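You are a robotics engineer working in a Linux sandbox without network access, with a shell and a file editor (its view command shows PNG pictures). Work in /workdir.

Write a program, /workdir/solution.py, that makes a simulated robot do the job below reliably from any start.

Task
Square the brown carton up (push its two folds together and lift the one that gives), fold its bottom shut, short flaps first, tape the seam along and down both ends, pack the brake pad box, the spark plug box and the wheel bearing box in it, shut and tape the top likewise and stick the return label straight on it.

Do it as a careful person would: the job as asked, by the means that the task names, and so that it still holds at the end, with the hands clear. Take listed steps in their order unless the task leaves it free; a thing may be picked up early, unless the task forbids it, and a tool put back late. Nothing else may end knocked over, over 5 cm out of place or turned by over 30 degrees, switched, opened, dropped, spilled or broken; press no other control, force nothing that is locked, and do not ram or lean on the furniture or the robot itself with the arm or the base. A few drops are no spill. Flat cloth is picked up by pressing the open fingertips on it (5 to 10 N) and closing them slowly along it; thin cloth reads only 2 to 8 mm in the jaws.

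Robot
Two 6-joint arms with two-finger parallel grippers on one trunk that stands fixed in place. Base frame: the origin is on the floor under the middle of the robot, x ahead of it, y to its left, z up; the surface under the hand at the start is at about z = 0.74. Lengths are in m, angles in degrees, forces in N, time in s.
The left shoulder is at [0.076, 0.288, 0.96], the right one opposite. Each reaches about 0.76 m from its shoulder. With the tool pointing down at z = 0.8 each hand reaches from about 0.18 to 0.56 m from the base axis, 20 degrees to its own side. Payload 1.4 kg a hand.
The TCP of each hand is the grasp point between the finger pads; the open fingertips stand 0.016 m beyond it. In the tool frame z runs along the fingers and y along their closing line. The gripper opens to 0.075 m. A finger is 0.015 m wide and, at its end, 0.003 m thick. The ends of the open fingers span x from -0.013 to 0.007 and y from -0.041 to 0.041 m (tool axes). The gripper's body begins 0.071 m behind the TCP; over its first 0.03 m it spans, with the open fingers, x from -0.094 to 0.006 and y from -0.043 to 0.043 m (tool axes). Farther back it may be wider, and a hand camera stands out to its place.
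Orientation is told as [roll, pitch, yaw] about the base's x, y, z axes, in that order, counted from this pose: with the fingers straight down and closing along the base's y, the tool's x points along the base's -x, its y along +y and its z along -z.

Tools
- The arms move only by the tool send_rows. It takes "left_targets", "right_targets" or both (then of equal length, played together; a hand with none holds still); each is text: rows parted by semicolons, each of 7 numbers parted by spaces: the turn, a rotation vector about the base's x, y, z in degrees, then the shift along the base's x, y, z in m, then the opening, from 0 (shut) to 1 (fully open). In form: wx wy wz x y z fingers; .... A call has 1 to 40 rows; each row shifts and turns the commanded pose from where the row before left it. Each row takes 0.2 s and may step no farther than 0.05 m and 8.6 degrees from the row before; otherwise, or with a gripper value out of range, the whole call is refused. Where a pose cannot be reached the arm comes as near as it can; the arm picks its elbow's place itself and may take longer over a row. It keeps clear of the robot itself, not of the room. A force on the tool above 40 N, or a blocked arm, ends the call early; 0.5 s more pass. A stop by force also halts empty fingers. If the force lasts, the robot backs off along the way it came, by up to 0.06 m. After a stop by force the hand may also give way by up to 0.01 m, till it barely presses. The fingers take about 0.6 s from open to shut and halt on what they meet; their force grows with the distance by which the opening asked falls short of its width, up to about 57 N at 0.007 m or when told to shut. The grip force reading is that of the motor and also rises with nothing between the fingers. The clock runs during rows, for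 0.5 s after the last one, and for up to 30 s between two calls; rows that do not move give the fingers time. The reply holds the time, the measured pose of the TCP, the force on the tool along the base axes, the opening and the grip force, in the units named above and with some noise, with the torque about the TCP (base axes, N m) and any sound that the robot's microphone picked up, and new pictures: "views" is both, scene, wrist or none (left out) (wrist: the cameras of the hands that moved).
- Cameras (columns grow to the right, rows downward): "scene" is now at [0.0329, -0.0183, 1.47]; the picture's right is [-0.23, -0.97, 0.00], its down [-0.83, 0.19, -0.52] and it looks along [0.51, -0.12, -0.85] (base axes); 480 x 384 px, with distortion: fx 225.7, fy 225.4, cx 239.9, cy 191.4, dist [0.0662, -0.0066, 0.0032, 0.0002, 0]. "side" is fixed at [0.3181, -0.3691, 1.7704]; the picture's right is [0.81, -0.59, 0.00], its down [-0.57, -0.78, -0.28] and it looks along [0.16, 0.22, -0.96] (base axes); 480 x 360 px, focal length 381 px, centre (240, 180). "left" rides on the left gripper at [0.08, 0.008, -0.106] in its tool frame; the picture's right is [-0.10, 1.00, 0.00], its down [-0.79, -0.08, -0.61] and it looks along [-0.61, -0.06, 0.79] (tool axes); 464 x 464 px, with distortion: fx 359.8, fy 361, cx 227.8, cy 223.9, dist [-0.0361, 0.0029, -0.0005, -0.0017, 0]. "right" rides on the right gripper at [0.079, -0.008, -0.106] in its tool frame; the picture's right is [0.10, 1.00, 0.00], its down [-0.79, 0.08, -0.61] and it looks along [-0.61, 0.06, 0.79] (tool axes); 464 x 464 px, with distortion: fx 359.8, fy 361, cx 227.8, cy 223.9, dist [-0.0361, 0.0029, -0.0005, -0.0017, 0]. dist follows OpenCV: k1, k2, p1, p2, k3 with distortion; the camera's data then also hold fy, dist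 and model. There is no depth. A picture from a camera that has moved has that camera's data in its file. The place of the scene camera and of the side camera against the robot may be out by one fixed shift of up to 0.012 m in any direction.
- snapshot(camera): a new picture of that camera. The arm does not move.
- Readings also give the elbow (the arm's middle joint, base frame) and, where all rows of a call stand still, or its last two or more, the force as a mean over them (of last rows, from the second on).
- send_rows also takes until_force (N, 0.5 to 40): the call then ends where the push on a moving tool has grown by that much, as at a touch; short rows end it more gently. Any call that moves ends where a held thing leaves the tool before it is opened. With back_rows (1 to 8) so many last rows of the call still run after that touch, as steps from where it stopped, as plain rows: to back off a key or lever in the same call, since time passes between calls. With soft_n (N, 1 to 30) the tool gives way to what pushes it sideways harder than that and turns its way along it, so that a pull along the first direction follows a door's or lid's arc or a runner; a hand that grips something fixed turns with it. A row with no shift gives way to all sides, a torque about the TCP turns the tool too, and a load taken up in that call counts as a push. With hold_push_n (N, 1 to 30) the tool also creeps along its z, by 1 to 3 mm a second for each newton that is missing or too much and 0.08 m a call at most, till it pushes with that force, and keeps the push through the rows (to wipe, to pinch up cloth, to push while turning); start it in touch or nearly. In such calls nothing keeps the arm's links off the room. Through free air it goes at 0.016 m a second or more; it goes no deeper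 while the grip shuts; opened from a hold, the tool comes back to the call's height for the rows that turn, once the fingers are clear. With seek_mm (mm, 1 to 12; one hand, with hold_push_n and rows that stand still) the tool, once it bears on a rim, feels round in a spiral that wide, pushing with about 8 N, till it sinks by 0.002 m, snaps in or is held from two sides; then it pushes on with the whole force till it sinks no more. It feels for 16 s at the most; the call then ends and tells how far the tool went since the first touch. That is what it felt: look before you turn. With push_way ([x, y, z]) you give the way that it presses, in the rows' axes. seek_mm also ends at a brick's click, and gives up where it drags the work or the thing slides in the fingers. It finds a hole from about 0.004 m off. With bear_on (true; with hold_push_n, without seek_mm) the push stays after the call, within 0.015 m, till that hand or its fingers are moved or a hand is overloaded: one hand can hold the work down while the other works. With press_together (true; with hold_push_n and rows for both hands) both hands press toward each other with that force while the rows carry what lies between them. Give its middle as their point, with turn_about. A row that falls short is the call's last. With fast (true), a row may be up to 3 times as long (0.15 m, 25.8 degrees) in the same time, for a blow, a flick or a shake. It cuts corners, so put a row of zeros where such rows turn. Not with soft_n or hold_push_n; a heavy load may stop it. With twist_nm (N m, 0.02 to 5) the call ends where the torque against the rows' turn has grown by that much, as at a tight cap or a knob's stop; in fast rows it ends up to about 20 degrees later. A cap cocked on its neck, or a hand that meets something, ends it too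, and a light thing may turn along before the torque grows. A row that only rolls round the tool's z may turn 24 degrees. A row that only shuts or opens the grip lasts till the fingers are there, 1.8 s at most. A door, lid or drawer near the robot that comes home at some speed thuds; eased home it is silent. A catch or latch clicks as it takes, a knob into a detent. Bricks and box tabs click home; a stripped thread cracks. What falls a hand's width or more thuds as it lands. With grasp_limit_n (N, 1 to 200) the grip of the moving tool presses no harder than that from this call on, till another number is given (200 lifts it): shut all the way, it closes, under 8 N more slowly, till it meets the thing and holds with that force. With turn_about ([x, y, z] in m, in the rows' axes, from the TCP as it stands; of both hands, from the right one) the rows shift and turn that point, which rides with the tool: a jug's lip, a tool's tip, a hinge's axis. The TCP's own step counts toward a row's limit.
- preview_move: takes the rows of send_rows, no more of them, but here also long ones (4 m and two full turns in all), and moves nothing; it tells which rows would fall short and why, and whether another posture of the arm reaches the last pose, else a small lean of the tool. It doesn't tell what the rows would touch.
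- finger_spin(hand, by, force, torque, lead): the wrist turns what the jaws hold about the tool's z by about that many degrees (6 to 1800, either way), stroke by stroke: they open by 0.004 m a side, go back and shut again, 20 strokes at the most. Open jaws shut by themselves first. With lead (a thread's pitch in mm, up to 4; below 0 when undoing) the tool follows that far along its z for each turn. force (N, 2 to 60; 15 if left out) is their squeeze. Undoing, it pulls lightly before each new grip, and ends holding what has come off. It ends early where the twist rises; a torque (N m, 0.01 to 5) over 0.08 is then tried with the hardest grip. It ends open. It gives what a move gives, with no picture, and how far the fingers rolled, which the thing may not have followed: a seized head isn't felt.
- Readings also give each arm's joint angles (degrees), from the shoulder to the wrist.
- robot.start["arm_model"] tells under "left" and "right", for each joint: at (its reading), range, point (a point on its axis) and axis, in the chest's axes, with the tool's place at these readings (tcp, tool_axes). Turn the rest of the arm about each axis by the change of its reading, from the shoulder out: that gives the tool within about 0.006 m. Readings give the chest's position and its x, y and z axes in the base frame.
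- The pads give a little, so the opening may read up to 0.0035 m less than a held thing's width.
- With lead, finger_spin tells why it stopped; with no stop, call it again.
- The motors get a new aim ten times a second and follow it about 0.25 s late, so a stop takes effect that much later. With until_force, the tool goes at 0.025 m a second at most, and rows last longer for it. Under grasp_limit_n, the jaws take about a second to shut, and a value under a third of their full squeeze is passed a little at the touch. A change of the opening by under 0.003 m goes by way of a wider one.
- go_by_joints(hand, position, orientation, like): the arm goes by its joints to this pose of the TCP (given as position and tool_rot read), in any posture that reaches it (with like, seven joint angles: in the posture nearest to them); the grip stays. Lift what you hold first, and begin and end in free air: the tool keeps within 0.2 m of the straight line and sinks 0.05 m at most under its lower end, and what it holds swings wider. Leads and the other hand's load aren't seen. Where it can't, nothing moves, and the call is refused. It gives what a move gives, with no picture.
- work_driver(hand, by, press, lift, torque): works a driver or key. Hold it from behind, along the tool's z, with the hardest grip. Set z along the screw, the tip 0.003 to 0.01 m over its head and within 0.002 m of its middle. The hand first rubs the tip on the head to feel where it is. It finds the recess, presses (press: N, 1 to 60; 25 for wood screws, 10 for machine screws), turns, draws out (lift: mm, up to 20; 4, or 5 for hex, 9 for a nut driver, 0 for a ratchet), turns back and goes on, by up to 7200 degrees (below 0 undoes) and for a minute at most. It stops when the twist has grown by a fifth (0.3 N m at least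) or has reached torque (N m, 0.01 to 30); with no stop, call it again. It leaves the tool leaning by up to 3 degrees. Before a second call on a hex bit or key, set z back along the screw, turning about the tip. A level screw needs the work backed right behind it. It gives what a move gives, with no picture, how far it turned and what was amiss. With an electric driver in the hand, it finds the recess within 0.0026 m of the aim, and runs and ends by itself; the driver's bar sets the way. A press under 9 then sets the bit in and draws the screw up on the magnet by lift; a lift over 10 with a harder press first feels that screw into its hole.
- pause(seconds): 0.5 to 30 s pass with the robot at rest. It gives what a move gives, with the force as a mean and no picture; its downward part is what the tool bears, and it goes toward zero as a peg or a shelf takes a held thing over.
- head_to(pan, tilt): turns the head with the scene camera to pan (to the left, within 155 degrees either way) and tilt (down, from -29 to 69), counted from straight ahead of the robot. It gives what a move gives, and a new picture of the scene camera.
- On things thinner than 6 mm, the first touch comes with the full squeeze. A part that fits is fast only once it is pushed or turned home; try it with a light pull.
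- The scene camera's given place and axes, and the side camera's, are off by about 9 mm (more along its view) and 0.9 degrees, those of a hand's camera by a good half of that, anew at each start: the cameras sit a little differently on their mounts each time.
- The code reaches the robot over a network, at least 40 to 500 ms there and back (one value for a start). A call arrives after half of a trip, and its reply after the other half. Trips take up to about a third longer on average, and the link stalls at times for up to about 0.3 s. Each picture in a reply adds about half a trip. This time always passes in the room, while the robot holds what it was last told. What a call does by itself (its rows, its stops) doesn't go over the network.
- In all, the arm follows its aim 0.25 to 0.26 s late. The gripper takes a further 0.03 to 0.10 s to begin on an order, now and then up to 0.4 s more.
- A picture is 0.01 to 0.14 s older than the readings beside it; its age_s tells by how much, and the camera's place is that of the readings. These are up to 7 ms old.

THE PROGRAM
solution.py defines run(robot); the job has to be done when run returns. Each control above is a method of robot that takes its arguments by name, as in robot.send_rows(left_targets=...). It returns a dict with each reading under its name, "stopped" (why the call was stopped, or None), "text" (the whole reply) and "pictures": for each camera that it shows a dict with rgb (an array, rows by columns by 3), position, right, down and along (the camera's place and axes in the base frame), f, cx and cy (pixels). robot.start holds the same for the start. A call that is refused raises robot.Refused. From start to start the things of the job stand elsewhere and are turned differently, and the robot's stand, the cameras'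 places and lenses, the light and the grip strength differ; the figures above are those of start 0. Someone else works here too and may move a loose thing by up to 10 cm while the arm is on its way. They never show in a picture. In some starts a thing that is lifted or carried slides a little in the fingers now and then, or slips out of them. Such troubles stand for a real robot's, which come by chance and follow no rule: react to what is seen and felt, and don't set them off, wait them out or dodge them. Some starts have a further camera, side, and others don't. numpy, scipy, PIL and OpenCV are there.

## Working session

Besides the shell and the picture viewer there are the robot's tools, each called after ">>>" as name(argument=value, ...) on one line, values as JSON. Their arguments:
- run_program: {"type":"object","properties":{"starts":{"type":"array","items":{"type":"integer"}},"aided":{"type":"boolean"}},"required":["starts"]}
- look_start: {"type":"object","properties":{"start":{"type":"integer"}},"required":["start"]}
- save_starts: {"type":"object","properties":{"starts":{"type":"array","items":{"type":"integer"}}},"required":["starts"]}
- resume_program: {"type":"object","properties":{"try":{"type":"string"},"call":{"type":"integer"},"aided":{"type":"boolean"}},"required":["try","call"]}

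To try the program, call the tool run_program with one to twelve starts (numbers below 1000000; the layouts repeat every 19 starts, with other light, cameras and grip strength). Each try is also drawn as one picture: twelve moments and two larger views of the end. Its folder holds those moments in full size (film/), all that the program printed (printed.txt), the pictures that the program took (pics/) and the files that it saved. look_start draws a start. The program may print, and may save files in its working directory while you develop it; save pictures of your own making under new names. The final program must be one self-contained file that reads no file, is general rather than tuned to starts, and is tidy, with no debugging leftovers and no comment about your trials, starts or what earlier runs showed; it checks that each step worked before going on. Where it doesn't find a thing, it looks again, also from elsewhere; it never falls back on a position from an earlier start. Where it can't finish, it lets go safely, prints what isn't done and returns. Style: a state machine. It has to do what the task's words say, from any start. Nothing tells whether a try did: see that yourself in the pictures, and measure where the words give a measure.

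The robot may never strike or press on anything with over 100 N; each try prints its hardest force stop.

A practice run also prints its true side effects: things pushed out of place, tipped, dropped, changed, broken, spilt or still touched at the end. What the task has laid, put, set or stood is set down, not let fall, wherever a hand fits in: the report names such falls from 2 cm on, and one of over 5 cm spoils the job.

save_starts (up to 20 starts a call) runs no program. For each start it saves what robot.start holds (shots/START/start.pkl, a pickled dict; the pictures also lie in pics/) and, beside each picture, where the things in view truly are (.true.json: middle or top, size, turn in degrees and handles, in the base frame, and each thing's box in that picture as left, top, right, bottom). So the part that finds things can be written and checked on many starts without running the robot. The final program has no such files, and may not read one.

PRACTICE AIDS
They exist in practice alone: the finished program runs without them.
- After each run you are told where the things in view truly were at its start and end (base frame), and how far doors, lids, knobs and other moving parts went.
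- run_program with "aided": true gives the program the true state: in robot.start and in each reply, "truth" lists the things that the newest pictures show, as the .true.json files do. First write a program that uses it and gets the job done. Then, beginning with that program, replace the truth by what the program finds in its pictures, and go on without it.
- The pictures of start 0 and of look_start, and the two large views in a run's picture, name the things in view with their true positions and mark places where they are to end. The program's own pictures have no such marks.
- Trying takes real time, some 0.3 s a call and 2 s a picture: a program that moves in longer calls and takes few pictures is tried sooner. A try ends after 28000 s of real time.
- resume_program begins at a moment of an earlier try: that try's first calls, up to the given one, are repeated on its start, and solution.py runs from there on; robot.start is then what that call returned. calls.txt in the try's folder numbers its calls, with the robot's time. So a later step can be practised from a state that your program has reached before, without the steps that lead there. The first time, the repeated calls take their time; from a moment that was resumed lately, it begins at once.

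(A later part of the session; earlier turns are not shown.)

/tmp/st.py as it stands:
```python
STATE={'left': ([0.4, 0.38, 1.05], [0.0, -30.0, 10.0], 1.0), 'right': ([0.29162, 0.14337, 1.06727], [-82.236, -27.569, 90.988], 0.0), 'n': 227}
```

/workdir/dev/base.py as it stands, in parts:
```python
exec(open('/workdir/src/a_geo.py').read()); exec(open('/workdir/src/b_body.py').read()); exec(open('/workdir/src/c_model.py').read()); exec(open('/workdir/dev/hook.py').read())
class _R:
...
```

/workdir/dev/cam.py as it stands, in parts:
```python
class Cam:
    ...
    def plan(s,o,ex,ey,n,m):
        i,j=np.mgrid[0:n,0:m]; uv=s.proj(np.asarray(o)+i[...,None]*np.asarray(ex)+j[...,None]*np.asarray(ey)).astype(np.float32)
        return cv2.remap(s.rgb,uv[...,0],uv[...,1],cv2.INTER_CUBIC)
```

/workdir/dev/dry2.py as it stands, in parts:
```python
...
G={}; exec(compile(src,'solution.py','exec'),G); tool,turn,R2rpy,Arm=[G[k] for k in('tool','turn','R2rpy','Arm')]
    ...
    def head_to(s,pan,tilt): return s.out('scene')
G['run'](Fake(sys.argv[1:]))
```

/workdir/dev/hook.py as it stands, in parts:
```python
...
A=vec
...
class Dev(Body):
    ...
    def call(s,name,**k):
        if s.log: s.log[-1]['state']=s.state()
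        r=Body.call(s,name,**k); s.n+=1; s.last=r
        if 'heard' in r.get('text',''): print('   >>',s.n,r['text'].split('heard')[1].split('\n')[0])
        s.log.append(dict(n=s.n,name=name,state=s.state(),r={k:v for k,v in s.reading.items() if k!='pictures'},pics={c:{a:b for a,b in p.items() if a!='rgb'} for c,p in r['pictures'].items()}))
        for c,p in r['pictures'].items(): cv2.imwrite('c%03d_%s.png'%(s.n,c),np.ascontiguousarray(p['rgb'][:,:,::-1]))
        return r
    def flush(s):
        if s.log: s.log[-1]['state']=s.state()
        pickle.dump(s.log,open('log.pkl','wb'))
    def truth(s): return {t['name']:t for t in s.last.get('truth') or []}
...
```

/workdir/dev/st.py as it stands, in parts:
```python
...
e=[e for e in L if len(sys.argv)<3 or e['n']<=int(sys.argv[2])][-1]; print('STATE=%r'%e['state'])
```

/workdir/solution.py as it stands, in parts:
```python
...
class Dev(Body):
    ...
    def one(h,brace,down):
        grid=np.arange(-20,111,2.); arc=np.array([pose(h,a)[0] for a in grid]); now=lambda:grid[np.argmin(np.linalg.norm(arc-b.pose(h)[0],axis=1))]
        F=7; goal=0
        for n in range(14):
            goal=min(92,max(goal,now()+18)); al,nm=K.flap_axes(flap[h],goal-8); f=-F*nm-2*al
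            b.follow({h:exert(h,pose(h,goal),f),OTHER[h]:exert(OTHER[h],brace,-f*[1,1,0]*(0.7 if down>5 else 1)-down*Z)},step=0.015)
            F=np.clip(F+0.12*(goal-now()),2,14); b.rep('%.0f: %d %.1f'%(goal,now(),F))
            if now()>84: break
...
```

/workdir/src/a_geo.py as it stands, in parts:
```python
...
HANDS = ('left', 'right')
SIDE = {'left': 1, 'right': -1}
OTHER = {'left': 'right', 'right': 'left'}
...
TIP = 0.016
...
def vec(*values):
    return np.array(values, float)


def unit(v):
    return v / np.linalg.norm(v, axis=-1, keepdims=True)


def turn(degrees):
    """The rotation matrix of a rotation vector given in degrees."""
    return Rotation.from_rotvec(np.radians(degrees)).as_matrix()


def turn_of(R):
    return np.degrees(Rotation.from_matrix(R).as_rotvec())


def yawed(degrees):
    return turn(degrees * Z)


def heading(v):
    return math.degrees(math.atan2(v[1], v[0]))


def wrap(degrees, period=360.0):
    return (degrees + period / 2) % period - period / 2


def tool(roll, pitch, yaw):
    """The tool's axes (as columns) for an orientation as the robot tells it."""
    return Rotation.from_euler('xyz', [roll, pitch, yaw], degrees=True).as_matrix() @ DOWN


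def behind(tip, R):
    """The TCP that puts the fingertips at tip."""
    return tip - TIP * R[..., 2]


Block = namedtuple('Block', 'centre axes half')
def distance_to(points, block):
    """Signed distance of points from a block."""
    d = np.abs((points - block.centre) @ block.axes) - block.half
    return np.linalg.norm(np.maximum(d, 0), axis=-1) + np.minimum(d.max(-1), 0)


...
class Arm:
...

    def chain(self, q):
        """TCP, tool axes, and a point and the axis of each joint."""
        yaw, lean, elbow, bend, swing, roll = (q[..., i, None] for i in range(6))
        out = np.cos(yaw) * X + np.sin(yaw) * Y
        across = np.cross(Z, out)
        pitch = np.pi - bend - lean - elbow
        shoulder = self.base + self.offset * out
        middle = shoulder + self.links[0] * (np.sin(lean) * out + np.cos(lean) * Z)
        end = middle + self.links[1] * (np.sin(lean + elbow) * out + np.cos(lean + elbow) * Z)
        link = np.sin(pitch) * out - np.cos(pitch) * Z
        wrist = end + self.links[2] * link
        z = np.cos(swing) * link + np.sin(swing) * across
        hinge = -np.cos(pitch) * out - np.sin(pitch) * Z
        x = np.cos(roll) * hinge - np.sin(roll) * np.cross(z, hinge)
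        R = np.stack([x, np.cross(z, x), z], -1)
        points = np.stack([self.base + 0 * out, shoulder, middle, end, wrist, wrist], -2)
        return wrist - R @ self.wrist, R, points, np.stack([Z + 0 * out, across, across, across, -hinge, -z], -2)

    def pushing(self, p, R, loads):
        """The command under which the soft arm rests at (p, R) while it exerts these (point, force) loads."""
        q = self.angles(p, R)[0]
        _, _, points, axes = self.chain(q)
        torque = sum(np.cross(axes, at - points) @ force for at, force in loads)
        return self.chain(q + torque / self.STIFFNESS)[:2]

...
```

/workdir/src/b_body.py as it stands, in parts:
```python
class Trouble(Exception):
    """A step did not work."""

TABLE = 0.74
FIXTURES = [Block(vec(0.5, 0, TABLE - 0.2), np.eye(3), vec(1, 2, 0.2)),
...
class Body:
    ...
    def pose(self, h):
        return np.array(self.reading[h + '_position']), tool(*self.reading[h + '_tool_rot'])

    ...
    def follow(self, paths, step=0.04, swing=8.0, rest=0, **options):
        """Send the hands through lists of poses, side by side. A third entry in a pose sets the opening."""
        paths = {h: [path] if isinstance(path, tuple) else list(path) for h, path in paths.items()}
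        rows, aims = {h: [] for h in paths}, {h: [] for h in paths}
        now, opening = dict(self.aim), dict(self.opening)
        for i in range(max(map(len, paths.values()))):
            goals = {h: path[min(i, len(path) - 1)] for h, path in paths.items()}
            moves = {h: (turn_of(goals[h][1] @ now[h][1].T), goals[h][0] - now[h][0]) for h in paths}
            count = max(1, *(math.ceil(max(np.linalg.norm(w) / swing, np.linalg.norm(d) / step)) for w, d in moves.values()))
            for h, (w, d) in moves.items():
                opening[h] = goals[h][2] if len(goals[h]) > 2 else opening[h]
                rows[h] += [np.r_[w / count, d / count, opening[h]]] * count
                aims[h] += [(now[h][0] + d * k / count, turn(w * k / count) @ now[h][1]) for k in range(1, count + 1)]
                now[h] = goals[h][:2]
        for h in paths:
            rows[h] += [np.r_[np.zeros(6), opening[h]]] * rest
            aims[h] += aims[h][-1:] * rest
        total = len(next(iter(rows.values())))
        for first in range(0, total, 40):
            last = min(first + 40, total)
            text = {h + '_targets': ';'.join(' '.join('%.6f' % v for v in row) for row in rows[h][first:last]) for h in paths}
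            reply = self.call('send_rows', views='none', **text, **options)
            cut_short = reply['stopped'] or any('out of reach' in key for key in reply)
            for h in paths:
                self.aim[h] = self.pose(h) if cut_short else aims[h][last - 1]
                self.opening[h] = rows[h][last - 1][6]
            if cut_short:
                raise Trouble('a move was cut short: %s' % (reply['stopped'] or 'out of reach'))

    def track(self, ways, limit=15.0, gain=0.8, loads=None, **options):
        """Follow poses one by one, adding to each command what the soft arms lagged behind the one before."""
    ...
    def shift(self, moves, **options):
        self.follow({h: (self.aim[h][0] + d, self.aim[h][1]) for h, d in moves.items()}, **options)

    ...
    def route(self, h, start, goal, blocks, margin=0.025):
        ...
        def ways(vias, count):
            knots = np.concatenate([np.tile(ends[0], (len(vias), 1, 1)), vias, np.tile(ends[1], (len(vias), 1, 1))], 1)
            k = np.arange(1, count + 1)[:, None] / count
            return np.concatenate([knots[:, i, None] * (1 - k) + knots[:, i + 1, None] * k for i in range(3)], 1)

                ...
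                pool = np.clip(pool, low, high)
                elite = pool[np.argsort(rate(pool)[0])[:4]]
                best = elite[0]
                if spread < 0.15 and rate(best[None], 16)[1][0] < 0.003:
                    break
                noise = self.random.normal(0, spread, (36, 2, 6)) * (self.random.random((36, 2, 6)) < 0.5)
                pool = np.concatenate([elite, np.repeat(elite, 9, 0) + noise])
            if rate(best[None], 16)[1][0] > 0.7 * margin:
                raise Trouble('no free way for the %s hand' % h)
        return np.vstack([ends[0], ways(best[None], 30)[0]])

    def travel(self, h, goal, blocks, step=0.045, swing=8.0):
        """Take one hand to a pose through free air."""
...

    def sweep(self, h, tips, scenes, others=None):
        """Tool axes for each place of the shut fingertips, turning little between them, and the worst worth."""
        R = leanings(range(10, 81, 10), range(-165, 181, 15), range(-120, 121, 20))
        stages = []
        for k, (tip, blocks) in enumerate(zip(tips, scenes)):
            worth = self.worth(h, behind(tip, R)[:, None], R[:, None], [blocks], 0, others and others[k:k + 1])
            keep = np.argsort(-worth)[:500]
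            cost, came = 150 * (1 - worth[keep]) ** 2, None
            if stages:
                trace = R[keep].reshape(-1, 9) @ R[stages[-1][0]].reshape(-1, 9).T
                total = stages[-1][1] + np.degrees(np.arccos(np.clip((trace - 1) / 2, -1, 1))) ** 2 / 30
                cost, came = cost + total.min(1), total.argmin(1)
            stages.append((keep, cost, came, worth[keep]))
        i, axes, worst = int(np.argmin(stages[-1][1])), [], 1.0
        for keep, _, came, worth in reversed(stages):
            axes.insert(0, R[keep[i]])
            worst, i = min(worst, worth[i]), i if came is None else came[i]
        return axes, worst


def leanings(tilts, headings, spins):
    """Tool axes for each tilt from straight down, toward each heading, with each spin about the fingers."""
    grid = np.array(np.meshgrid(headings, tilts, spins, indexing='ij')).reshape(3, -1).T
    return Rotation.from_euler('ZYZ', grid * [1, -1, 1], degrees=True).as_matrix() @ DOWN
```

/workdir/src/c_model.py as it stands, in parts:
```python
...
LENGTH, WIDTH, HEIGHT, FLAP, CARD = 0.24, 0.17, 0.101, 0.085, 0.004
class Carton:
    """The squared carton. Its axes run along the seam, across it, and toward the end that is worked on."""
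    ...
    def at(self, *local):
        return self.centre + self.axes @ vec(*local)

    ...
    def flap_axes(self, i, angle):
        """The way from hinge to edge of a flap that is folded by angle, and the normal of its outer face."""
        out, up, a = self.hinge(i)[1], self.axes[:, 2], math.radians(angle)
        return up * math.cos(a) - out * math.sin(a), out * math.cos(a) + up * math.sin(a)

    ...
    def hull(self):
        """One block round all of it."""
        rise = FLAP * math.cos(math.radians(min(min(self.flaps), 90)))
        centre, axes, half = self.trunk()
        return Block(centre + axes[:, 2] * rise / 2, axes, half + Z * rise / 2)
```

```bash
cd /workdir
python3 - <<'E'
s=open('src/b_body.py').read()
i=s.index("    def sweep(self"); j=s.index("def leanings")
s=s[:i].rstrip()+'''

    def bearing(self, h, tip, R, force):
        """The command under which the fingertips rest at tip and exert that force."""
        return self.arms[h].pushing(behind(tip, R), R, [(tip, force)])

    def tip(self, h):
        p, R = self.pose(h)
        return p + TIP * R[:, 2]

    def bring(self, goals, blocks):
        """Take the hands to their poses one after the other, setting the opening first."""
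        for order in (list(goals), list(goals)[::-1]):
            try:
                for h in order:
                    if len(goals[h]) > 2 and abs(goals[h][2] - self.opening[h]) > 0.01:
                        self.opening[h] = goals[h][2]
                    if np.linalg.norm(goals[h][0] - self.aim[h][0]) + np.abs(goals[h][1] - self.aim[h][1]).sum() > 1e-3:
                        self.travel(h, goals[h], blocks)
                return
            except NoWay as trouble:
                failure = trouble
        raise failure


def side_by_side(ways):
    """A list of poses for each hand, from a list of moments that each hold a pose for each hand."""
    return {h: [way[h] for way in ways] for h in ways[0]}


def leaning(toward, tilt, spin=0):
    return leanings([tilt], [toward], [spin])[0]


'''+s[j:]
s=s.replace("raise Trouble('no free way","raise NoWay('no free way").replace('''TABLE = 0.74''','''class NoWay(Trouble):
    """No collision-free way was found."""


TABLE = 0.74''')
open('src/b_body.py','w').write(s)
s=open('src/c_model.py').read()
s+='''
    def moved(self, centre, axes):
        return Carton(centre, axes, self.flaps, self.legs)

    def settled(self, x, y, axes):
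        """The carton with these axes, resting on the table at (x, y)."""
        trial = self.moved(vec(x, y, 0), axes)
        centre, _, half = trial.hull()
        return self.moved(vec(x, y, TABLE - centre[2] + np.abs(axes[2]) @ half), axes)

    def way_to(self, goal, count, lift):
        """Poses on the way to goal that stay that far above the table."""
        swing, way = turn_of(goal.axes @ self.axes.T), []
        for k in np.linspace(0, 1, count):
            low = self.settled(*(self.centre + k * (goal.centre - self.centre))[:2], turn(k * swing) @ self.axes)
            way.append(low.moved(low.centre + lift * Z, low.axes))
        return [self] + way + [goal]

    def touching(self, i, angle, R, radius, station=0.0):
        """Where the fingertips are when fingers with axes R lie against the outer face of a flap."""
        along, normal = self.flap_axes(i, angle)
        outline = (FINGER_OUTLINE - TIP * Z) @ R.T
        standoff = np.where(radius + outline @ along <= FLAP, CARD / 2 - outline @ normal, -1).max()
        return self.hinge(i)[0] + station * self.axes[:, int(i < 2)] + radius * along + standoff * normal

    def end_on(self, i, tilt):
        """Tool axes that lean in over an end wall, with the jaws across the seam."""
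        out = self.hinge(i)[1]
        z = -Z * math.cos(math.radians(tilt)) - out * math.sin(math.radians(tilt))
        y = np.cross(out, Z)
        return np.column_stack([np.cross(y, z), y, z])


def finger_outline():
    """Points along the edges of the shut fingers, in tool axes."""
    z, knots = np.linspace(TIP, -0.06, 26), [-TIP, 0.002, 0.018, 0.035, 0.06]
    back = np.interp(-z, knots, [-0.010, -0.021, -0.038, -0.056, -0.086])
    thick = np.interp(-z, knots, [0.003, 0.008, 0.013, 0.021, 0.036])
    return np.vstack([np.column_stack([x + 0 * z, s * k * thick, z]) for x, k in ((back, 0.8), (0.006, 1)) for s in (1, -1)])


FINGER_OUTLINE = finger_outline()
Blank = namedtuple('Blank', 'fold axes angle')
Blank.__doc__ = """The carton before it is square: the middle of its left fold on the table, axes with x from the right
fold to the left one, and the angle by which its narrow walls have risen."""


def blank_block(blank):
    lean, rise = WIDTH * math.cos(math.radians(blank.angle)), WIDTH * math.sin(math.radians(blank.angle)) + 0.008
    left, right = max(0, -lean), -LENGTH - max(0, lean)
    return Block(blank.fold + blank.axes @ vec((left + right) / 2, 0, rise / 2), blank.axes, vec(left - right, HEIGHT + 2 * FLAP, rise) / 2)


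# ---------------------------------------------------------------- the tape gun

ROLLER, GUN_WEIGHT = vec(0.105, -0.058, 0), 3.6
GUN_SPHERES = np.array([(0.03 * math.cos(a), 0.03 * math.sin(a), 0, 0.033) for a in np.arange(6) * math.pi / 3]
                       + [(0.105, -0.058, w, 0.013) for w in (-0.015, 0.015)] + [(0.07, -0.035, 0, 0.028)]
                       + [(u, -0.0255, 0, 0.017) for u in (-0.12, -0.145, -0.172)])


def compose(a, b):
    return a[0] + a[1] @ b[0], a[1] @ b[1]


def invert(a):
    return -a[1].T @ a[0], a[1].T


def gun_blocks(gun):
    """A gun's pose is its hub, and axes with x from the handle to the head and z along the hub."""
    return [Block(gun[0] + gun[1] @ vec(0.03, -0.005, 0), gun[1], vec(0.087, 0.062, 0.029)),
            Block(gun[0] + gun[1] @ vec(-0.125, -0.0255, 0), gun[1], vec(0.063, 0.011, 0.017))]


def gun_grasp(pitch, backward):
    """The tool's pose in the gun's axes."""
    return vec(-0.09, -0.0255, -0.004), tool(0, -pitch, 0) @ yawed(180 * backward)


def gun_rolling(roller, way, lean):
    """The gun upright on its roller, its handle leaning by that many degrees along the way."""
    along = -Z * math.cos(math.radians(lean)) - way * math.sin(math.radians(lean))
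    hub = np.cross(Z, way)
    axes = np.column_stack([along, np.cross(hub, along), hub])
    return roller - axes @ ROLLER, axes
'''
open('src/c_model.py','w').write(s)
E
cat > src/e_job.py <<'E'


# ---------------------------------------------------------------- the job

PARKED = {h: (vec(0.17, 0.55 * SIDE[h], 1.02), tool(0, -15, 60 * SIDE[h])) for h in HANDS}
FOLDING_PLACE, TAPING_PLACE = (-0.13, 90), (-0.22, 123)


class Job:
    """The state machine. Each state is a method that returns the name of the next one."""

    def __init__(self, body, eyes):
        self.body, self.eyes = body, eyes
        self.things, self.gun, self.gun_home, self.work_x = {}, None, None, None
        self.blank, self.carton, self.face = None, None, 'bottom'

    # ------------------------------------------------------------ helpers

    def obstacles(self, without=()):
        """Blocks for all but the carton."""
        blocks = [block for name, block in self.things.items() if name not in without]
        return blocks + (gun_blocks(self.gun) if self.gun and 'gun' not in without else [])

    def everything(self):
        own = self.carton.blocks(hollow=True) if self.carton else [blank_block(self.blank)] if self.blank else []
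        return self.obstacles() + own

    def park(self):
        self.body.bring(PARKED, self.everything())

    def see_blank(self):
        self.park()
        self.blank = self.eyes.blank(self.blank)
        return self.blank

    def see_carton(self):
        self.park()
        self.carton = self.eyes.carton(self.carton)
        return self.carton

    def place(self, where, tipped=0):
        y, toward = where
        return self.carton.settled(self.work_x, y, yawed(toward) @ turn(tipped * X))

    def is_at(self, where, reach, degrees):
        goal = self.place(where)
        return (np.linalg.norm((goal.centre - self.carton.centre)[:2]) < reach
                and abs(wrap(heading(self.carton.axes[:, 0]) - where[1])) < degrees)

    def clasp_axes(self, h, way):
        """The best tool axes, in the carton's axes, for bearing on an end wall all along a way, and their worth."""
        options = []
        for slant in np.radians([45, 55, 62, 68]):
            for around in np.radians(np.arange(0, 360, 10)):
                lean = vec(0, math.cos(around), math.sin(around))
                z = -SIDE[h] * X * math.cos(slant) - lean * math.sin(slant)
                options += [np.column_stack([x, np.cross(z, x), z]) for x in (np.cross(X, lean), np.cross(lean, X))]
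        R = np.array([[pose.axes @ option for pose in way] for option in options])
        tips = np.array([pose.at(SIDE[h] * (LENGTH / 2 + 0.008), 0, 0) for pose in way])
        worth = self.body.worth(h, behind(tips, R), R, [self.obstacles() + pose.blocks() for pose in way], 0)
        return options[np.argmax(worth)], worth.max()

    def carry(self, goal, lift, squeeze=9.0):
        """Clasp the carton by its end walls and set it down at goal. The hands may leave the last of a tipping to it."""
        body, start = self.body, self.carton
        swing, plans = turn_of(goal.axes @ start.axes.T), []
        tipping = np.linalg.norm(swing[:2]) > 45
        for short in (0, 8, 16, 24) if tipping else (0,):
            way = start.way_to(goal.moved(goal.centre, goal.axes @ turn(-short * X)), 6, lift)
            way[-1] = start.settled(*goal.centre[:2], way[-1].axes)
            found = {h: self.clasp_axes(h, way) for h in HANDS}
            plans.append((min(worth for _, worth in found.values()) - short / 80, way, found))
            if plans[-1][0] > 0.7:
                break
        worth, way, found = max(plans, key=lambda plan: plan[0])
        if worth < -0.5:
            raise NoWay('the hands have no room to clasp the carton')

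        def holding(pose, force=0.0, gap=0.0, weight=0.0):
            return {h: (*body.bearing(h, pose.at(SIDE[h] * (LENGTH / 2 + 0.005 + gap), 0, 0), pose.axes @ found[h][0],
                                      weight * Z - SIDE[h] * force * pose.axes[:, 0]), 0) for h in HANDS}

        body.bring(holding(start, gap=0.03), self.everything())
        body.track([holding(start, gap=0.02), holding(start, gap=0.012)], step=0.015)
        body.follow(holding(start, squeeze), step=0.012, swing=3, rest=1)
        self.carton, down = goal, goal.moved(goal.centre - 0.005 * Z, way[-1].axes)
        body.follow(side_by_side([holding(pose, squeeze, weight=1.0) for pose in way[1:-1]]), step=0.02, swing=5)
        body.follow(side_by_side([holding(way[-1], squeeze), holding(down, squeeze)]), step=0.008, swing=3)
        body.follow(side_by_side([holding(down), holding(down, gap=0.03)]), step=0.012, swing=3)

    # ------------------------------------------------------------ states: squaring

    def survey(self):
        self.park()
        self.things, self.gun, edge = self.eyes.survey()
        self.gun_home = self.gun
        self.blank = self.eyes.blank(None)
        self.work_x = float(np.clip(edge + 0.12, 0.39, 0.43))
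        while self.work_x > edge + 0.1 and distance_to(vec(self.work_x + 0.13, -0.25, 0.78), self.things['stand']) < 0.04:
            self.work_x -= 0.01
        return 'straighten'

    def straighten(self):
        """Drag the flat carton under two fingertips until its folds lie left and right."""
        body, blank = self.body, self.blank
        middle, error = blank_block(blank).centre, wrap(90 - heading(blank.axes[:, 0]))
        right_fold = max(block.centre[1] + np.abs(block.axes[1]) @ block.half for block in gun_blocks(self.gun)) + 0.05
        goal = vec(self.work_x + 0.02, max(np.clip(middle[1], -0.26, -0.2), right_fold + 0.205), middle[2])
        if blank.angle > 12 or abs(error) < 8 and np.linalg.norm(goal - middle) < 0.04:
            return 'square'
        swing = np.clip(error, -35, 35)

        def pressing(k, force, height=0.0):
            spoke, poses = yawed(swing * (k - 0.5)) @ (0.1 * Y), {}
            for h in HANDS:
                tip = middle + min(1, 1.5 * k) * (goal - middle) + SIDE[h] * spoke
                tip[2] = TABLE + 0.01 + height
                poses[h] = (*body.bearing(h, tip, leaning(-50 * SIDE[h] + 15, 35), -force * Z), 0)
            return poses

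        body.bring(pressing(0, 0, 0.04), self.everything())
        body.follow(pressing(0, 7), step=0.012)
        body.track([pressing(k, 7) for k in (0.33, 0.67, 1)], gain=0, step=0.015)
        body.follow(pressing(1, 0, 0.05), step=0.02)
        self.blank = Blank(goal + yawed(swing) @ (blank.fold - middle), yawed(swing) @ blank.axes, blank.angle)
        self.see_blank()
        return 'straighten'

    def square(self):
        """Push the folds together, lift the right one, and bend the walls past square so that they spring back to it."""
        body, blank = self.body, self.blank
        frame, first = blank.axes @ yawed(-90), blank.angle if blank.angle > 12 else 0

        def slid(angle):
            return 0.13 * np.clip((angle - max(first, 25)) / 60, 0, 1)

        def holding(angle, push, gap=0.0, height=0.0, down=0.0):
            a, radius = math.radians(angle), np.interp(angle, [0, 25, 60, 100], [0.171, 0.168, 0.158, 0.148])
            fold = blank.fold - slid(angle) * blank.axes[:, 0]
            chord = vec(0, LENGTH + WIDTH * math.cos(a), -WIDTH * math.sin(a))
            right = fold + frame @ vec(0, -LENGTH - radius * math.cos(a) - gap, radius * math.sin(a) + height - 0.004)
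            left = fold + frame @ vec(0, 0.004 + gap, height - 0.002)
            force = push * unit(chord) * (1, 1, angle > 24) - down * Z
            roll = np.interp(angle, [35, 55, 95, 120], [14, 25, 48, 62]), np.interp(angle, [25, 80], [14, 28])
            return {'left': (*body.bearing('left', left, frame @ tool(-roll[0], -10, 0), frame @ vec(0, -0.9 * force[1], -5 * (height == 0))), 0),
                    'right': (*body.bearing('right', right, frame @ tool(roll[1], -10, 0), frame @ force), 0)}

        body.bring(holding(first, 0, 0.025, 0.05), self.everything())
        body.follow(holding(first, 0, 0.025, down=3), step=0.015)
        if not first:
            body.follow(side_by_side([holding(0, 8, down=2), holding(0, 20, down=1)]), step=0.006, swing=3, rest=1)
            body.follow(side_by_side([holding(angle, 20) for angle in (6, 12, 18, 24)]), step=0.005, swing=3)
        pushes = {30: 12, 37: 10, 45: 8, 55: 6, 65: 5, 75: 4, 85: 3.5, 100: 3, 110: 3, 120: 3}
        body.follow(side_by_side([holding(angle, push) for angle, push in pushes.items() if angle > first]), step=0.008, swing=3)
        fold, hinge = (blank.fold - (slid(120) + k) * blank.axes[:, 0] for k in (0, LENGTH))
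        body.shift({'left': 0.13 * blank.axes[:, 0] + 0.05 * Z}, step=0.015)

        def bending(angle, force):
            a = math.radians(angle)
            tip = hinge + frame @ vec(0, 0.025, 0) + frame @ vec(0, -math.cos(a), math.sin(a)) * 0.14
            return body.bearing('right', tip, frame @ tool(25, -10, 0), frame @ vec(0, 0.3, -1) * force)

        body.follow({'right': [bending(125, 1), bending(135, 4), bending(140, 8)]}, step=0.008, swing=3, rest=1)
        body.follow({'right': [bending(angle, 0) for angle in (130, 115, 100, 85, 70)]}, step=0.012, swing=3)
        self.blank = Blank(fold + 0.03 * blank.axes[:, 0], blank.axes, 86)
        return 'stand_up' if abs(self.see_blank().angle - 90) < 14 else 'straighten'

    def stand_up(self):
        blank = self.blank
        middle = blank_block(blank).centre
        self.carton = Carton(middle, blank.axes @ turn(-90 * X)).settled(*middle[:2], blank.axes @ turn(-90 * X))
        self.carry(self.place(FOLDING_PLACE), 0.015)
        self.see_carton()
        return 'fold_short'

    # ------------------------------------------------------------ states: shutting

    def fold_short(self):
        """Fold the short flaps in, and on past level where there is room, so that they stay down."""
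        if not self.is_at(FOLDING_PLACE, 0.035, 8):
            self.carry(self.place(FOLDING_PLACE), 0.002)
            self.see_carton()
        body, carton = self.body, self.carton
        first, last = carton.flaps[:2], (175, 175 if self.face == 'bottom' else 108)

        def folding(angle, force=0.0, gap=0.0, back=False):
            poses = {}
            for i, h in enumerate(HANDS):
                a = np.clip(angle, 0.59 * (last[i] - 12) - 5 if back else first[i], last[i])
                R = turn(-carton.axes[:, 0] * np.interp(a, [120, 170], [0, 10]))
                R = R @ carton.end_on(i, np.interp(a, [60, 110, 160, 175], [45, 35, 14, 4]))
                normal = carton.flap_axes(i, a)[1]
                tip = carton.touching(i, a, R, np.interp(a, [60, 140], [0.058, 0.05]), -0.008) + gap * normal
                poses[h] = (*body.bearing(h, tip, R, -force * normal), 0.6)
            return poses

        body.bring(folding(0, gap=0.025), self.everything())
        body.track([folding(0, gap=0.012), folding(0, gap=0.004)], step=0.012)
        body.follow(side_by_side([folding(a, np.interp(a, [0, 30, 150], [2, 4.5, 6])) for a in range(10, 181, 11)]), step=0.012, swing=4, rest=1)
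        body.follow(side_by_side([folding(a, back=True) for a in (165, 145, 120, 95, 70, 50)] + [folding(50, gap=0.03, back=True)]), step=0.015)
        carton.flaps[:2] = [0.59 * (a - 12) for a in last]
        flaps = self.see_carton().flaps
        return 'fold_long' if flaps[0] > 88 and flaps[1] > 45 else 'fold_short'

    def fold_long(self):
        """The right hand keeps its short flap down and backs the carton while the left folds the far flap; then they swap."""
        body, carton = self.body, self.carton
        toward, across = heading(carton.axes[:, 0]), carton.axes[:, 1]
        job = {'left': (3, leaning(toward - 190, 60), -0.03), 'right': (2, leaning(toward - 80, 45), -0.03)}

        def on_flap(h, angle, force=0 * Z, gap=0.0):
            i, R, station = job[h]
            return (*body.bearing(h, carton.touching(i, angle, R, 0.066, station) + gap * carton.flap_axes(i, angle)[1], R, force), 0)

        def straddling(height, force=0 * Z, gap=0.0, back=0.0):
            R = turn(-12 * carton.axes[:, 0]) @ carton.end_on(1, 52)
            tip = carton.at(-0.08 - back, WIDTH / 2 + CARD / 2 - 0.024 + gap, HEIGHT / 2 - 0.004 + height)
            return (*body.bearing('right', tip, R, force), 0.65)

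        def fold(h, brace):
            angles, force, goal = np.arange(-20, 111, 2.0), 7.0, 0
            arc = np.array([on_flap(h, a)[0] for a in angles])
            for _ in range(14):
                reached = angles[np.argmin(np.linalg.norm(arc - body.pose(h)[0], axis=1))]
                if reached > 84:
                    return
                force = np.clip(force + 0.12 * (goal - reached), 2, 14)
                goal = min(92, max(goal, reached + 18))
                along, normal = carton.flap_axes(job[h][0], goal - 8)
                push = -force * normal - 2 * along
                body.follow({h: on_flap(h, goal, push), OTHER[h]: brace(-push * (1, 1, 0))}, step=0.015)
            raise Trouble('a long flap does not go down')

        body.bring({'right': straddling(0.04, gap=0.015, back=0.075), 'left': on_flap('left', carton.flaps[3], gap=0.025)}, self.everything())
        body.track([{'right': straddling(0.04, gap=0.015, back=0.06)}, {'right': straddling(0.04, gap=0.015, back=0.035)}], step=0.015)
        body.follow({'right': [straddling(0.02, -3 * Z, 0.012, 0.01), straddling(0, -5 * Z, 0.008), straddling(0, -5 * Z)],
                     'left': on_flap('left', carton.flaps[3])}, step=0.012)
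        fold('left', lambda force: straddling(0, force - 5 * Z))
        body.follow({'left': on_flap('left', 90, -18 * Z), 'right': straddling(0, gap=0.015)}, step=0.015)
        body.follow({'right': straddling(0.04, gap=0.015, back=0.075)}, step=0.02)
        carton.flaps[1], carton.flaps[3] = 92, 90
        body.bring({'right': on_flap('right', carton.flaps[2], gap=0.025)}, self.everything())
        body.follow({'right': on_flap('right', carton.flaps[2])}, step=0.012)
        fold('right', lambda force: on_flap('left', 90, 0.7 * force - 18 * Z))
        body.follow({h: [on_flap(h, a) for a in (90, 70, 46)] + [on_flap(h, 46, gap=0.025)] for h in HANDS}, step=0.015)
        carton.flaps[2:] = 48, 48
        return 'swing' if min(self.see_carton().flaps[2:]) > 35 else 'fold_short'

    def swing(self):
        if self.is_at(TAPING_PLACE, 0.025, 5):
            return 'take_gun'
        self.carry(self.place(TAPING_PLACE), 0.002)
        self.see_carton()
        return 'swing'
E
cat > dev/truth.py <<'E'
STAND_X={11:0.53,16:0.55,2:0.68,5:0.66}
class TruthEyes:
    def __init__(s,b): s.b=b; s.headed=False
    def T(s):
        if not s.headed: s.b.call('head_to',pan=-15,tilt=55); s.headed=True
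        else: s.b.call('snapshot',camera='scene')
        return s.b.truth()
    def survey(s):
        T={**{t['name']:t for t in s.b.robot.start.get('truth',[])},**s.T()}; th={}
        if DRY: T=DRYTRUTH
        for n,k in(('brake pad box','brake'),('spark plug box','spark'),('wheel bearing box','bearing'),('label feeder','feeder')):
            t=T[n]; th[k]=Block(A(*t['centre']),yawed(t['yaw']),A(*t['size'])/2)
        c=T['brown carton']['centre']; th['stand']=Block(A(min(c[0]+0.2,0.72)+0.095,-0.2,0.87),np.eye(3),A(.095,.25,.135))
        return th,s.gun_of(T['red tape gun']),np.clip(c[0]-0.15,0.17,0.33)
    def gun_of(s,t): G=yawed(t['yaw']); return A(*t['centre'])-G@A(-0.0365,-0.0085,0),G
    def gun(s,guess):
        T=s.T(); return guess if DRY else s.gun_of(T['red tape gun'])
    def box(s,name,guess):
        T=s.T()
        if DRY: return guess
        t=[v for n,v in T.items() if name in n][0]; return Block(A(*t['centre']),yawed(t['yaw']),A(*t['size'])/2)
    def blank(s,guess):
        T=s.T()
        if DRY and guess: return guess
        if DRY: T=DRYTRUTH
        w=T.get('brown carton left wall',T.get('brown carton right wall',{'now':2})); c=T['brown carton']; ax=yawed(c['yaw']+180)
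        f=A(*c['centre'])+0.12*ax[:,0]; f[2]=0.74; print('   blank',f,c['yaw'],w['now'],'tilt',c['tilt']); return Blank(f,ax,w['now'])
    def carton(s,guess):
        T=s.T()
        if DRY: return guess
        P=lambda n:A(*T['brown carton'+n]['centre']) if 'brown carton'+n in T else None
        for u,v in((' left wall',' right wall'),(' back wall','')):
            if P(u) is not None and P(v) is not None: c=(P(u)+P(v))/2; break
        hd=heading(guess.axes[:,0]); yaw=hd+wrap(T['brown carton']['yaw']-hd,180)
        K=guess.settled(c[0],c[1],yawed(yaw-hd)@guess.axes); K=Carton(K.centre,K.axes,K.flaps,K.legs)
        for n,t in T.items():
            if n.endswith('flap') and (A(*t['centre'])-c)@K.axes[:,2]>-0.02:
                d=K.axes.T@(A(*t['centre'])-c); K.flaps[(2+int(d[1]<0)) if ('front' in n or 'back' in n) else int(d[0]<0)]=t['now']
        print('   carton',c,'h',yaw,'tilt',T['brown carton']['tilt'],np.round(K.flaps),'shear',T.get('brown carton left wall',{}).get('now'),'legs',[round(t['now']) for n,t in T.items() if n.endswith('flap') and (A(*t['centre'])-c)@K.axes[:,2]<-0.02])
        return K
E
cat > dev/jhook.py <<'E'
import base64, traceback
DRY='dry' in sys.argv[0]
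def freeze(o):
    if isinstance(o,Carton): return ('$C',o.centre.tolist(),o.axes.tolist(),[float(v) for v in o.flaps],o.legs)
    if isinstance(o,np.ndarray): return ('$A',o.tolist())
    if hasattr(o,'_fields'): return ('$N',type(o).__name__,[freeze(v) for v in o])
    if isinstance(o,dict): return {k:freeze(v) for k,v in o.items()}
    if isinstance(o,(list,tuple)): return type(o)(freeze(v) for v in o)
    return o.item() if isinstance(o,np.generic) else o
def thaw(o):
    if isinstance(o,tuple) and o and isinstance(o[0],str) and o[0][:1]=='$':
        return Carton(np.array(o[1]),np.array(o[2]),o[3],o[4]) if o[0]=='$C' else np.array(o[1]) if o[0]=='$A' else globals()[o[1]](*thaw(o[2]))
    if isinstance(o,dict): return {k:thaw(v) for k,v in o.items()}
    if isinstance(o,(list,tuple)): return type(o)(thaw(v) for v in o)
    return o
def run(robot):
    b=Dev(robot,globals().get('STATE')); job=Job(b,TruthEyes(b)); state='survey'; marks=[]; b.job=job
    if 'JOB' in globals():
        state=JOB['state']; job.__dict__.update(thaw(JOB['job'])); b.load=thaw(JOB['load']); job.eyes.headed=True
    try:
        for _ in range(40):
            marks.append(dict(n=b.n,state=state,job=freeze({k:v for k,v in job.__dict__.items() if k not in('body','eyes')}),load=freeze(b.load)))
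            print('##',b.n,state)
            if state in STOP or not hasattr(job,state) or sum(m['state']==state for m in marks[-5:])>3: break
            state=getattr(job,state)()
    except Trouble as e: print('TROUBLE',b.n,e,[v for k,v in b.last.items() if 'reach' in k],[f.lineno for f in traceback.extract_tb(e.__traceback__)][1:])
    finally: b.flush(); pickle.dump(marks,open('marks.pkl','wb'))
E
cat > dev/j.sh <<'E'
#!/bin/bash
# j.sh TRY CALL [STOP states] | j.sh - START [STOP]
cd /workdir; t=$1; c=$2; echo "STOP='''$3'''.split()" > /tmp/st.py
if [ $t = - ]; then a=$c; else python3 dev/st.py $t $c >> /tmp/st.py; a="$t $c"
python3 -c "
import pickle,glob;print('JOB=%r'%[m for m in pickle.load(open(glob.glob('runs/${t}_*/marks.pkl')[0],'rb')) if m['n']==$c][-1])" >> /tmp/st.py; fi
cat src/a_geo.py src/b_body.py src/c_model.py src/e_job.py dev/hook.py dev/truth.py /tmp/st.py dev/jhook.py $EXTRA > solution.py
python3 dev/dry2.py $a 2>&1 | grep -vE "^[0-9]+ .*Fl \["
E
chmod +x dev/j.sh
python3 - <<'E'
s=open('/workdir/dev/dry2.py').read()
s=s.replace("G['run'](Fake","""if len(sys.argv)==2:
    import json; G['DRYTRUTH']={}
    for f in glob.glob(f'/workdir/shots/{sys.argv[1]}/pics/*.true.json'):
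        T=json.load(open(f)); G['DRYTRUTH'].update({t['name']:t for t in (T if isinstance(T,list) else T.get('things',T))})
G['run'](Fake""")
open('/workdir/dev/dry2.py','w').write(s)
E
time dev/j.sh - 14
```

```text
## 0 survey
Traceback (most recent call last):
  File "/workdir/dev/dry2.py", line 35, in <module>
    G['run'](Fake(sys.argv[1:]))
    ~~~~~~~~^^^^^^^^^^^^^^^^^^^^
  File "solution.py", line 873, in run
    state=getattr(job,state)()
  File "solution.py", line 610, in survey
    self.things, self.gun, edge = self.eyes.survey()
                                  ~~~~~~~~~~~~~~~~^^
  File "solution.py", line 821, in survey
    return th,s.gun_of(T['red tape gun']),np.clip(c[0]-0.15,0.17,0.33)
                       ~^^^^^^^^^^^^^^^^
KeyError: 'red tape gun'
real	0m1.421s
user	0m0.912s
sys	0m0.255s
```

```bash
cd /workdir && sed -i "s/        if DRY: T=DRYTRUTH\n        for n,k/XX/" dev/truth.py && python3 - <<'E'
s=open('/workdir/dev/dry2.py').read()
s=s.replace("G['DRYTRUTH']={}","G['DRYTRUTH']={'red tape gun':dict(centre=[0.484,-0.52,0.769],yaw=10)}")
open('/workdir/dev/dry2.py','w').write(s)
E
time dev/j.sh - 14
```

```text
## 0 survey
   blank [0.46 0.06 0.74] -90.0 2.0 tilt 0
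## 4 straighten
## 4 square
## 16 stand_up
## 27 fold_short
29 right [ 0.438 -0.295  0.993] BAD 6 (-5.9, 21, array([-12.,  30.,  55., 108.,  44., 107.]))
30 right [ 0.438 -0.282  0.993] BAD 2 (-4.8, 0, array([-11.,  29.,  55., 107.,  44., 106.]))
31 right [ 0.438 -0.274  0.993] BAD 1 (-2.2, 0, array([ -9.,  28.,  57., 104.,  44., 103.]))
32 right [ 0.429 -0.266  0.89 ] BAD 2 (-1.4, 0, array([ -8.,  27.,  58., 103.,  45., 102.]))
## 36 fold_long
37 right [ 0.35  -0.298  0.974] BAD 1 (-6.6, 21, array([-21.,   7.,  93.,  96.,  51., 125.]))
39 right [ 0.35  -0.283  0.974] BAD 1 (-2.0, 0, array([-18.,   5.,  95.,  92.,  52., 120.]))
45 right [ 0.35  -0.298  0.974] BAD 2 (-6.6, 4, array([-21.,   7.,  93.,  96.,  51., 125.]))
46 right [ 0.299 -0.162  1.005] BAD 1 (-0.1, 0, array([-21.,   6.,  94.,  94.,  47., 118.]))
## 54 swing
## 65 swing
## 65 take_gun
real	0m6.706s
user	0m6.418s
sys	0m0.475s
```

```bash
cd /workdir && python3 - <<'E'
s=open('src/a_geo.py').read()
s=s.replace('''    def chain(self, q):''','''    def eased(self, p, R):
        """The nearest pose that keeps off the wrist's limits; it keeps the place if it can."""
        for _ in range(6):
            q = self.angles(p, R)[0]
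            within = np.clip(q, self.limits[:, 0] + 0.04, self.limits[:, 1] - 0.04)
            within[2] = max(within[2], 0.25)
            if np.abs(q - within).max() < 0.002:
                return p, R
            nearest, R = self.chain(within)[:2]
        return nearest, R

    def chain(self, q):''')
open('src/a_geo.py','w').write(s)
s=open('src/b_body.py').read()
s=s.replace("""            goals = {h: path[min(i, len(path) - 1)] for h, path in paths.items()}
""","""            goals = {h: path[min(i, len(path) - 1)] for h, path in paths.items()}
            goals = {h: self.arms[h].eased(*goal[:2]) + goal[2:] for h, goal in goals.items()}
""")
open('src/b_body.py','w').write(s)
s=open('src/e_job.py').read()
s=s.replace("(-0.13, 90), (-0.22, 123)","(-0.13, 87), (-0.22, 123)").replace("np.interp(a, [120, 170], [0, 10])","np.interp(a, [20, 70, 120, 170], [10, 3, 3, 10])")
open('src/e_job.py','w').write(s)
E
dev/j.sh - 14
```

```text
## 0 survey
   blank [0.46 0.06 0.74] -90.0 2.0 tilt 0
## 4 straighten
## 4 square
## 16 stand_up
## 27 fold_short
## 36 fold_long
TROUBLE 50 no free way for the left hand [] [774, 564, 556, 374, 370, 325, 320]
```

>>> run_program(starts=[14], aided=true)

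```text
start 14: the program ran to its end; ended at 32 s after 10 calls; force stops 1, the hardest at 42 N; side effects: none; picture: runs/041_start14/film.png
truly, at the start (base frame, m): brown carton middle [0.46, -0.06, 0.742], turned -90.0 degrees; brake pad box middle [0.321, 0.267, 0.757], turned -93.0 degrees; brown carton inside top [0.415, -0.06, 0.828], turned -90.0 degrees; spark plug box middle [0.365, 0.119, 0.753], turned -65.0 degrees; wheel bearing box middle [0.545, 0.323, 0.752], turned 61.0 degrees; return label middle [0.585, 0.19, 0.815], turned -90.0 degrees; brown carton front bottom flap middle [0.366, -0.06, 0.742], turned to 0.0 degrees (shut 90.0, open 0.0); brown carton left bottom flap middle [0.37, -0.025, 0.749], turned to 0.0 degrees (shut 90.0, open 0.0); brown carton back bottom flap middle [0.366, -0.23, 0.752], turned to 0.0 degrees (shut 90.0, open 0.0); brown carton left wall middle [0.46, -0.025, 0.749], turned to 2.0 degrees (shut 90.0, open 0.0); brown carton back wall middle [0.46, -0.23, 0.752], turned to 178.0 degrees (shut 90.0, open 0.0); brown carton left top flap middle [0.55, -0.025, 0.749], turned to 0.0 degrees (shut 90.0, open 0.0); brown carton front top flap middle [0.554, -0.06, 0.742], turned to 0.0 degrees (shut 90.0, open 0.0); label feeder middle [0.611, 0.19, 0.777], turned -90.0 degrees; brown carton back top flap middle [0.554, -0.23, 0.752], turned to 0.0 degrees (shut 90.0, open 0.0)
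truly, at the end (base frame, m): brown carton middle [0.461, -0.072, 0.742], turned -90.0 degrees; brake pad box middle [0.321, 0.267, 0.757], turned -93.0 degrees; brown carton inside top [0.417, -0.072, 0.829], turned -90.0 degrees; spark plug box middle [0.365, 0.119, 0.753], turned -65.0 degrees; wheel bearing box middle [0.545, 0.323, 0.752], turned 61.0 degrees; return label middle [0.585, 0.19, 0.815], turned -90.0 degrees; brown carton left wall middle [0.461, -0.037, 0.749], turned to 2.0 degrees (shut 90.0, open 0.0); brown carton left bottom flap middle [0.372, -0.036, 0.749], turned to 0.3 degrees (shut 90.0, open 0.0); brown carton left top flap middle [0.551, -0.037, 0.748], turned to 0.3 degrees (shut 90.0, open 0.0); brown carton right wall middle [0.461, -0.277, 0.745], turned to 2.0 degrees (shut 90.0, open 0.0); brown carton front bottom flap middle [0.367, -0.071, 0.742], turned to -0.3 degrees (shut 90.0, open 0.0); brown carton back wall middle [0.461, -0.242, 0.752], turned to 178.0 degrees (shut 90.0, open 0.0); brown carton front top flap middle [0.555, -0.072, 0.742], turned to -0.0 degrees (shut 90.0, open 0.0); brown carton right top flap middle [0.55, -0.277, 0.745], turned to -0.1 degrees (shut 90.0, open 0.0); red tape gun middle [0.484, -0.481, 0.769], turned 10.0 degrees; brown carton back bottom flap middle [0.367, -0.241, 0.751], turned to 0.6 degrees (shut 90.0, open 0.0)
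truly, parts that move: brown carton front bottom flap turns from 90 (shut) to 0 (open) degrees: 0 at the start, -0.3 to 0 on the way, -0.3 at the end; brown carton left bottom flap turns from 90 (shut) to 0 (open) degrees: 0 at the start, 0 to 0.3 on the way, 0.3 at the end; brown carton back bottom flap turns from 90 (shut) to 0 (open) degrees: 0 at the start, 0 to 0.7 on the way, 0.6 at the end; brown carton left wall turns from 90 (shut) to 0 (open) degrees: 2 at the start, 2 to 2 on the way, 2 at the end; brown carton back wall turns from 90 (shut) to 0 (open) degrees: 178 at the start, 178 to 178 on the way, 178 at the end; brown carton left top flap turns from 90 (shut) to 0 (open) degrees: 0 at the start, 0 to 0.3 on the way, 0.3 at the end; brown carton front top flap turns from 90 (shut) to 0 (open) degrees: 0 at the start, 0 to 0 on the way, -0 at the end; brown carton back top flap turns from 90 (shut) to 0 (open) degrees: 0 at the start, 0 to 0.7 on the way, 0.7 at the end
## 0 survey
   blank [0.46 0.06 0.74] -90.0 2 tilt 0
## 4 straighten
## 4 square
TROUBLE 10 a move was cut short: stopped in row 21 (left hand): the force on the tool passed its limit at 42 N (the readings are from after the stop); the commanded pose is now the measured one [] [681, 249]
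```

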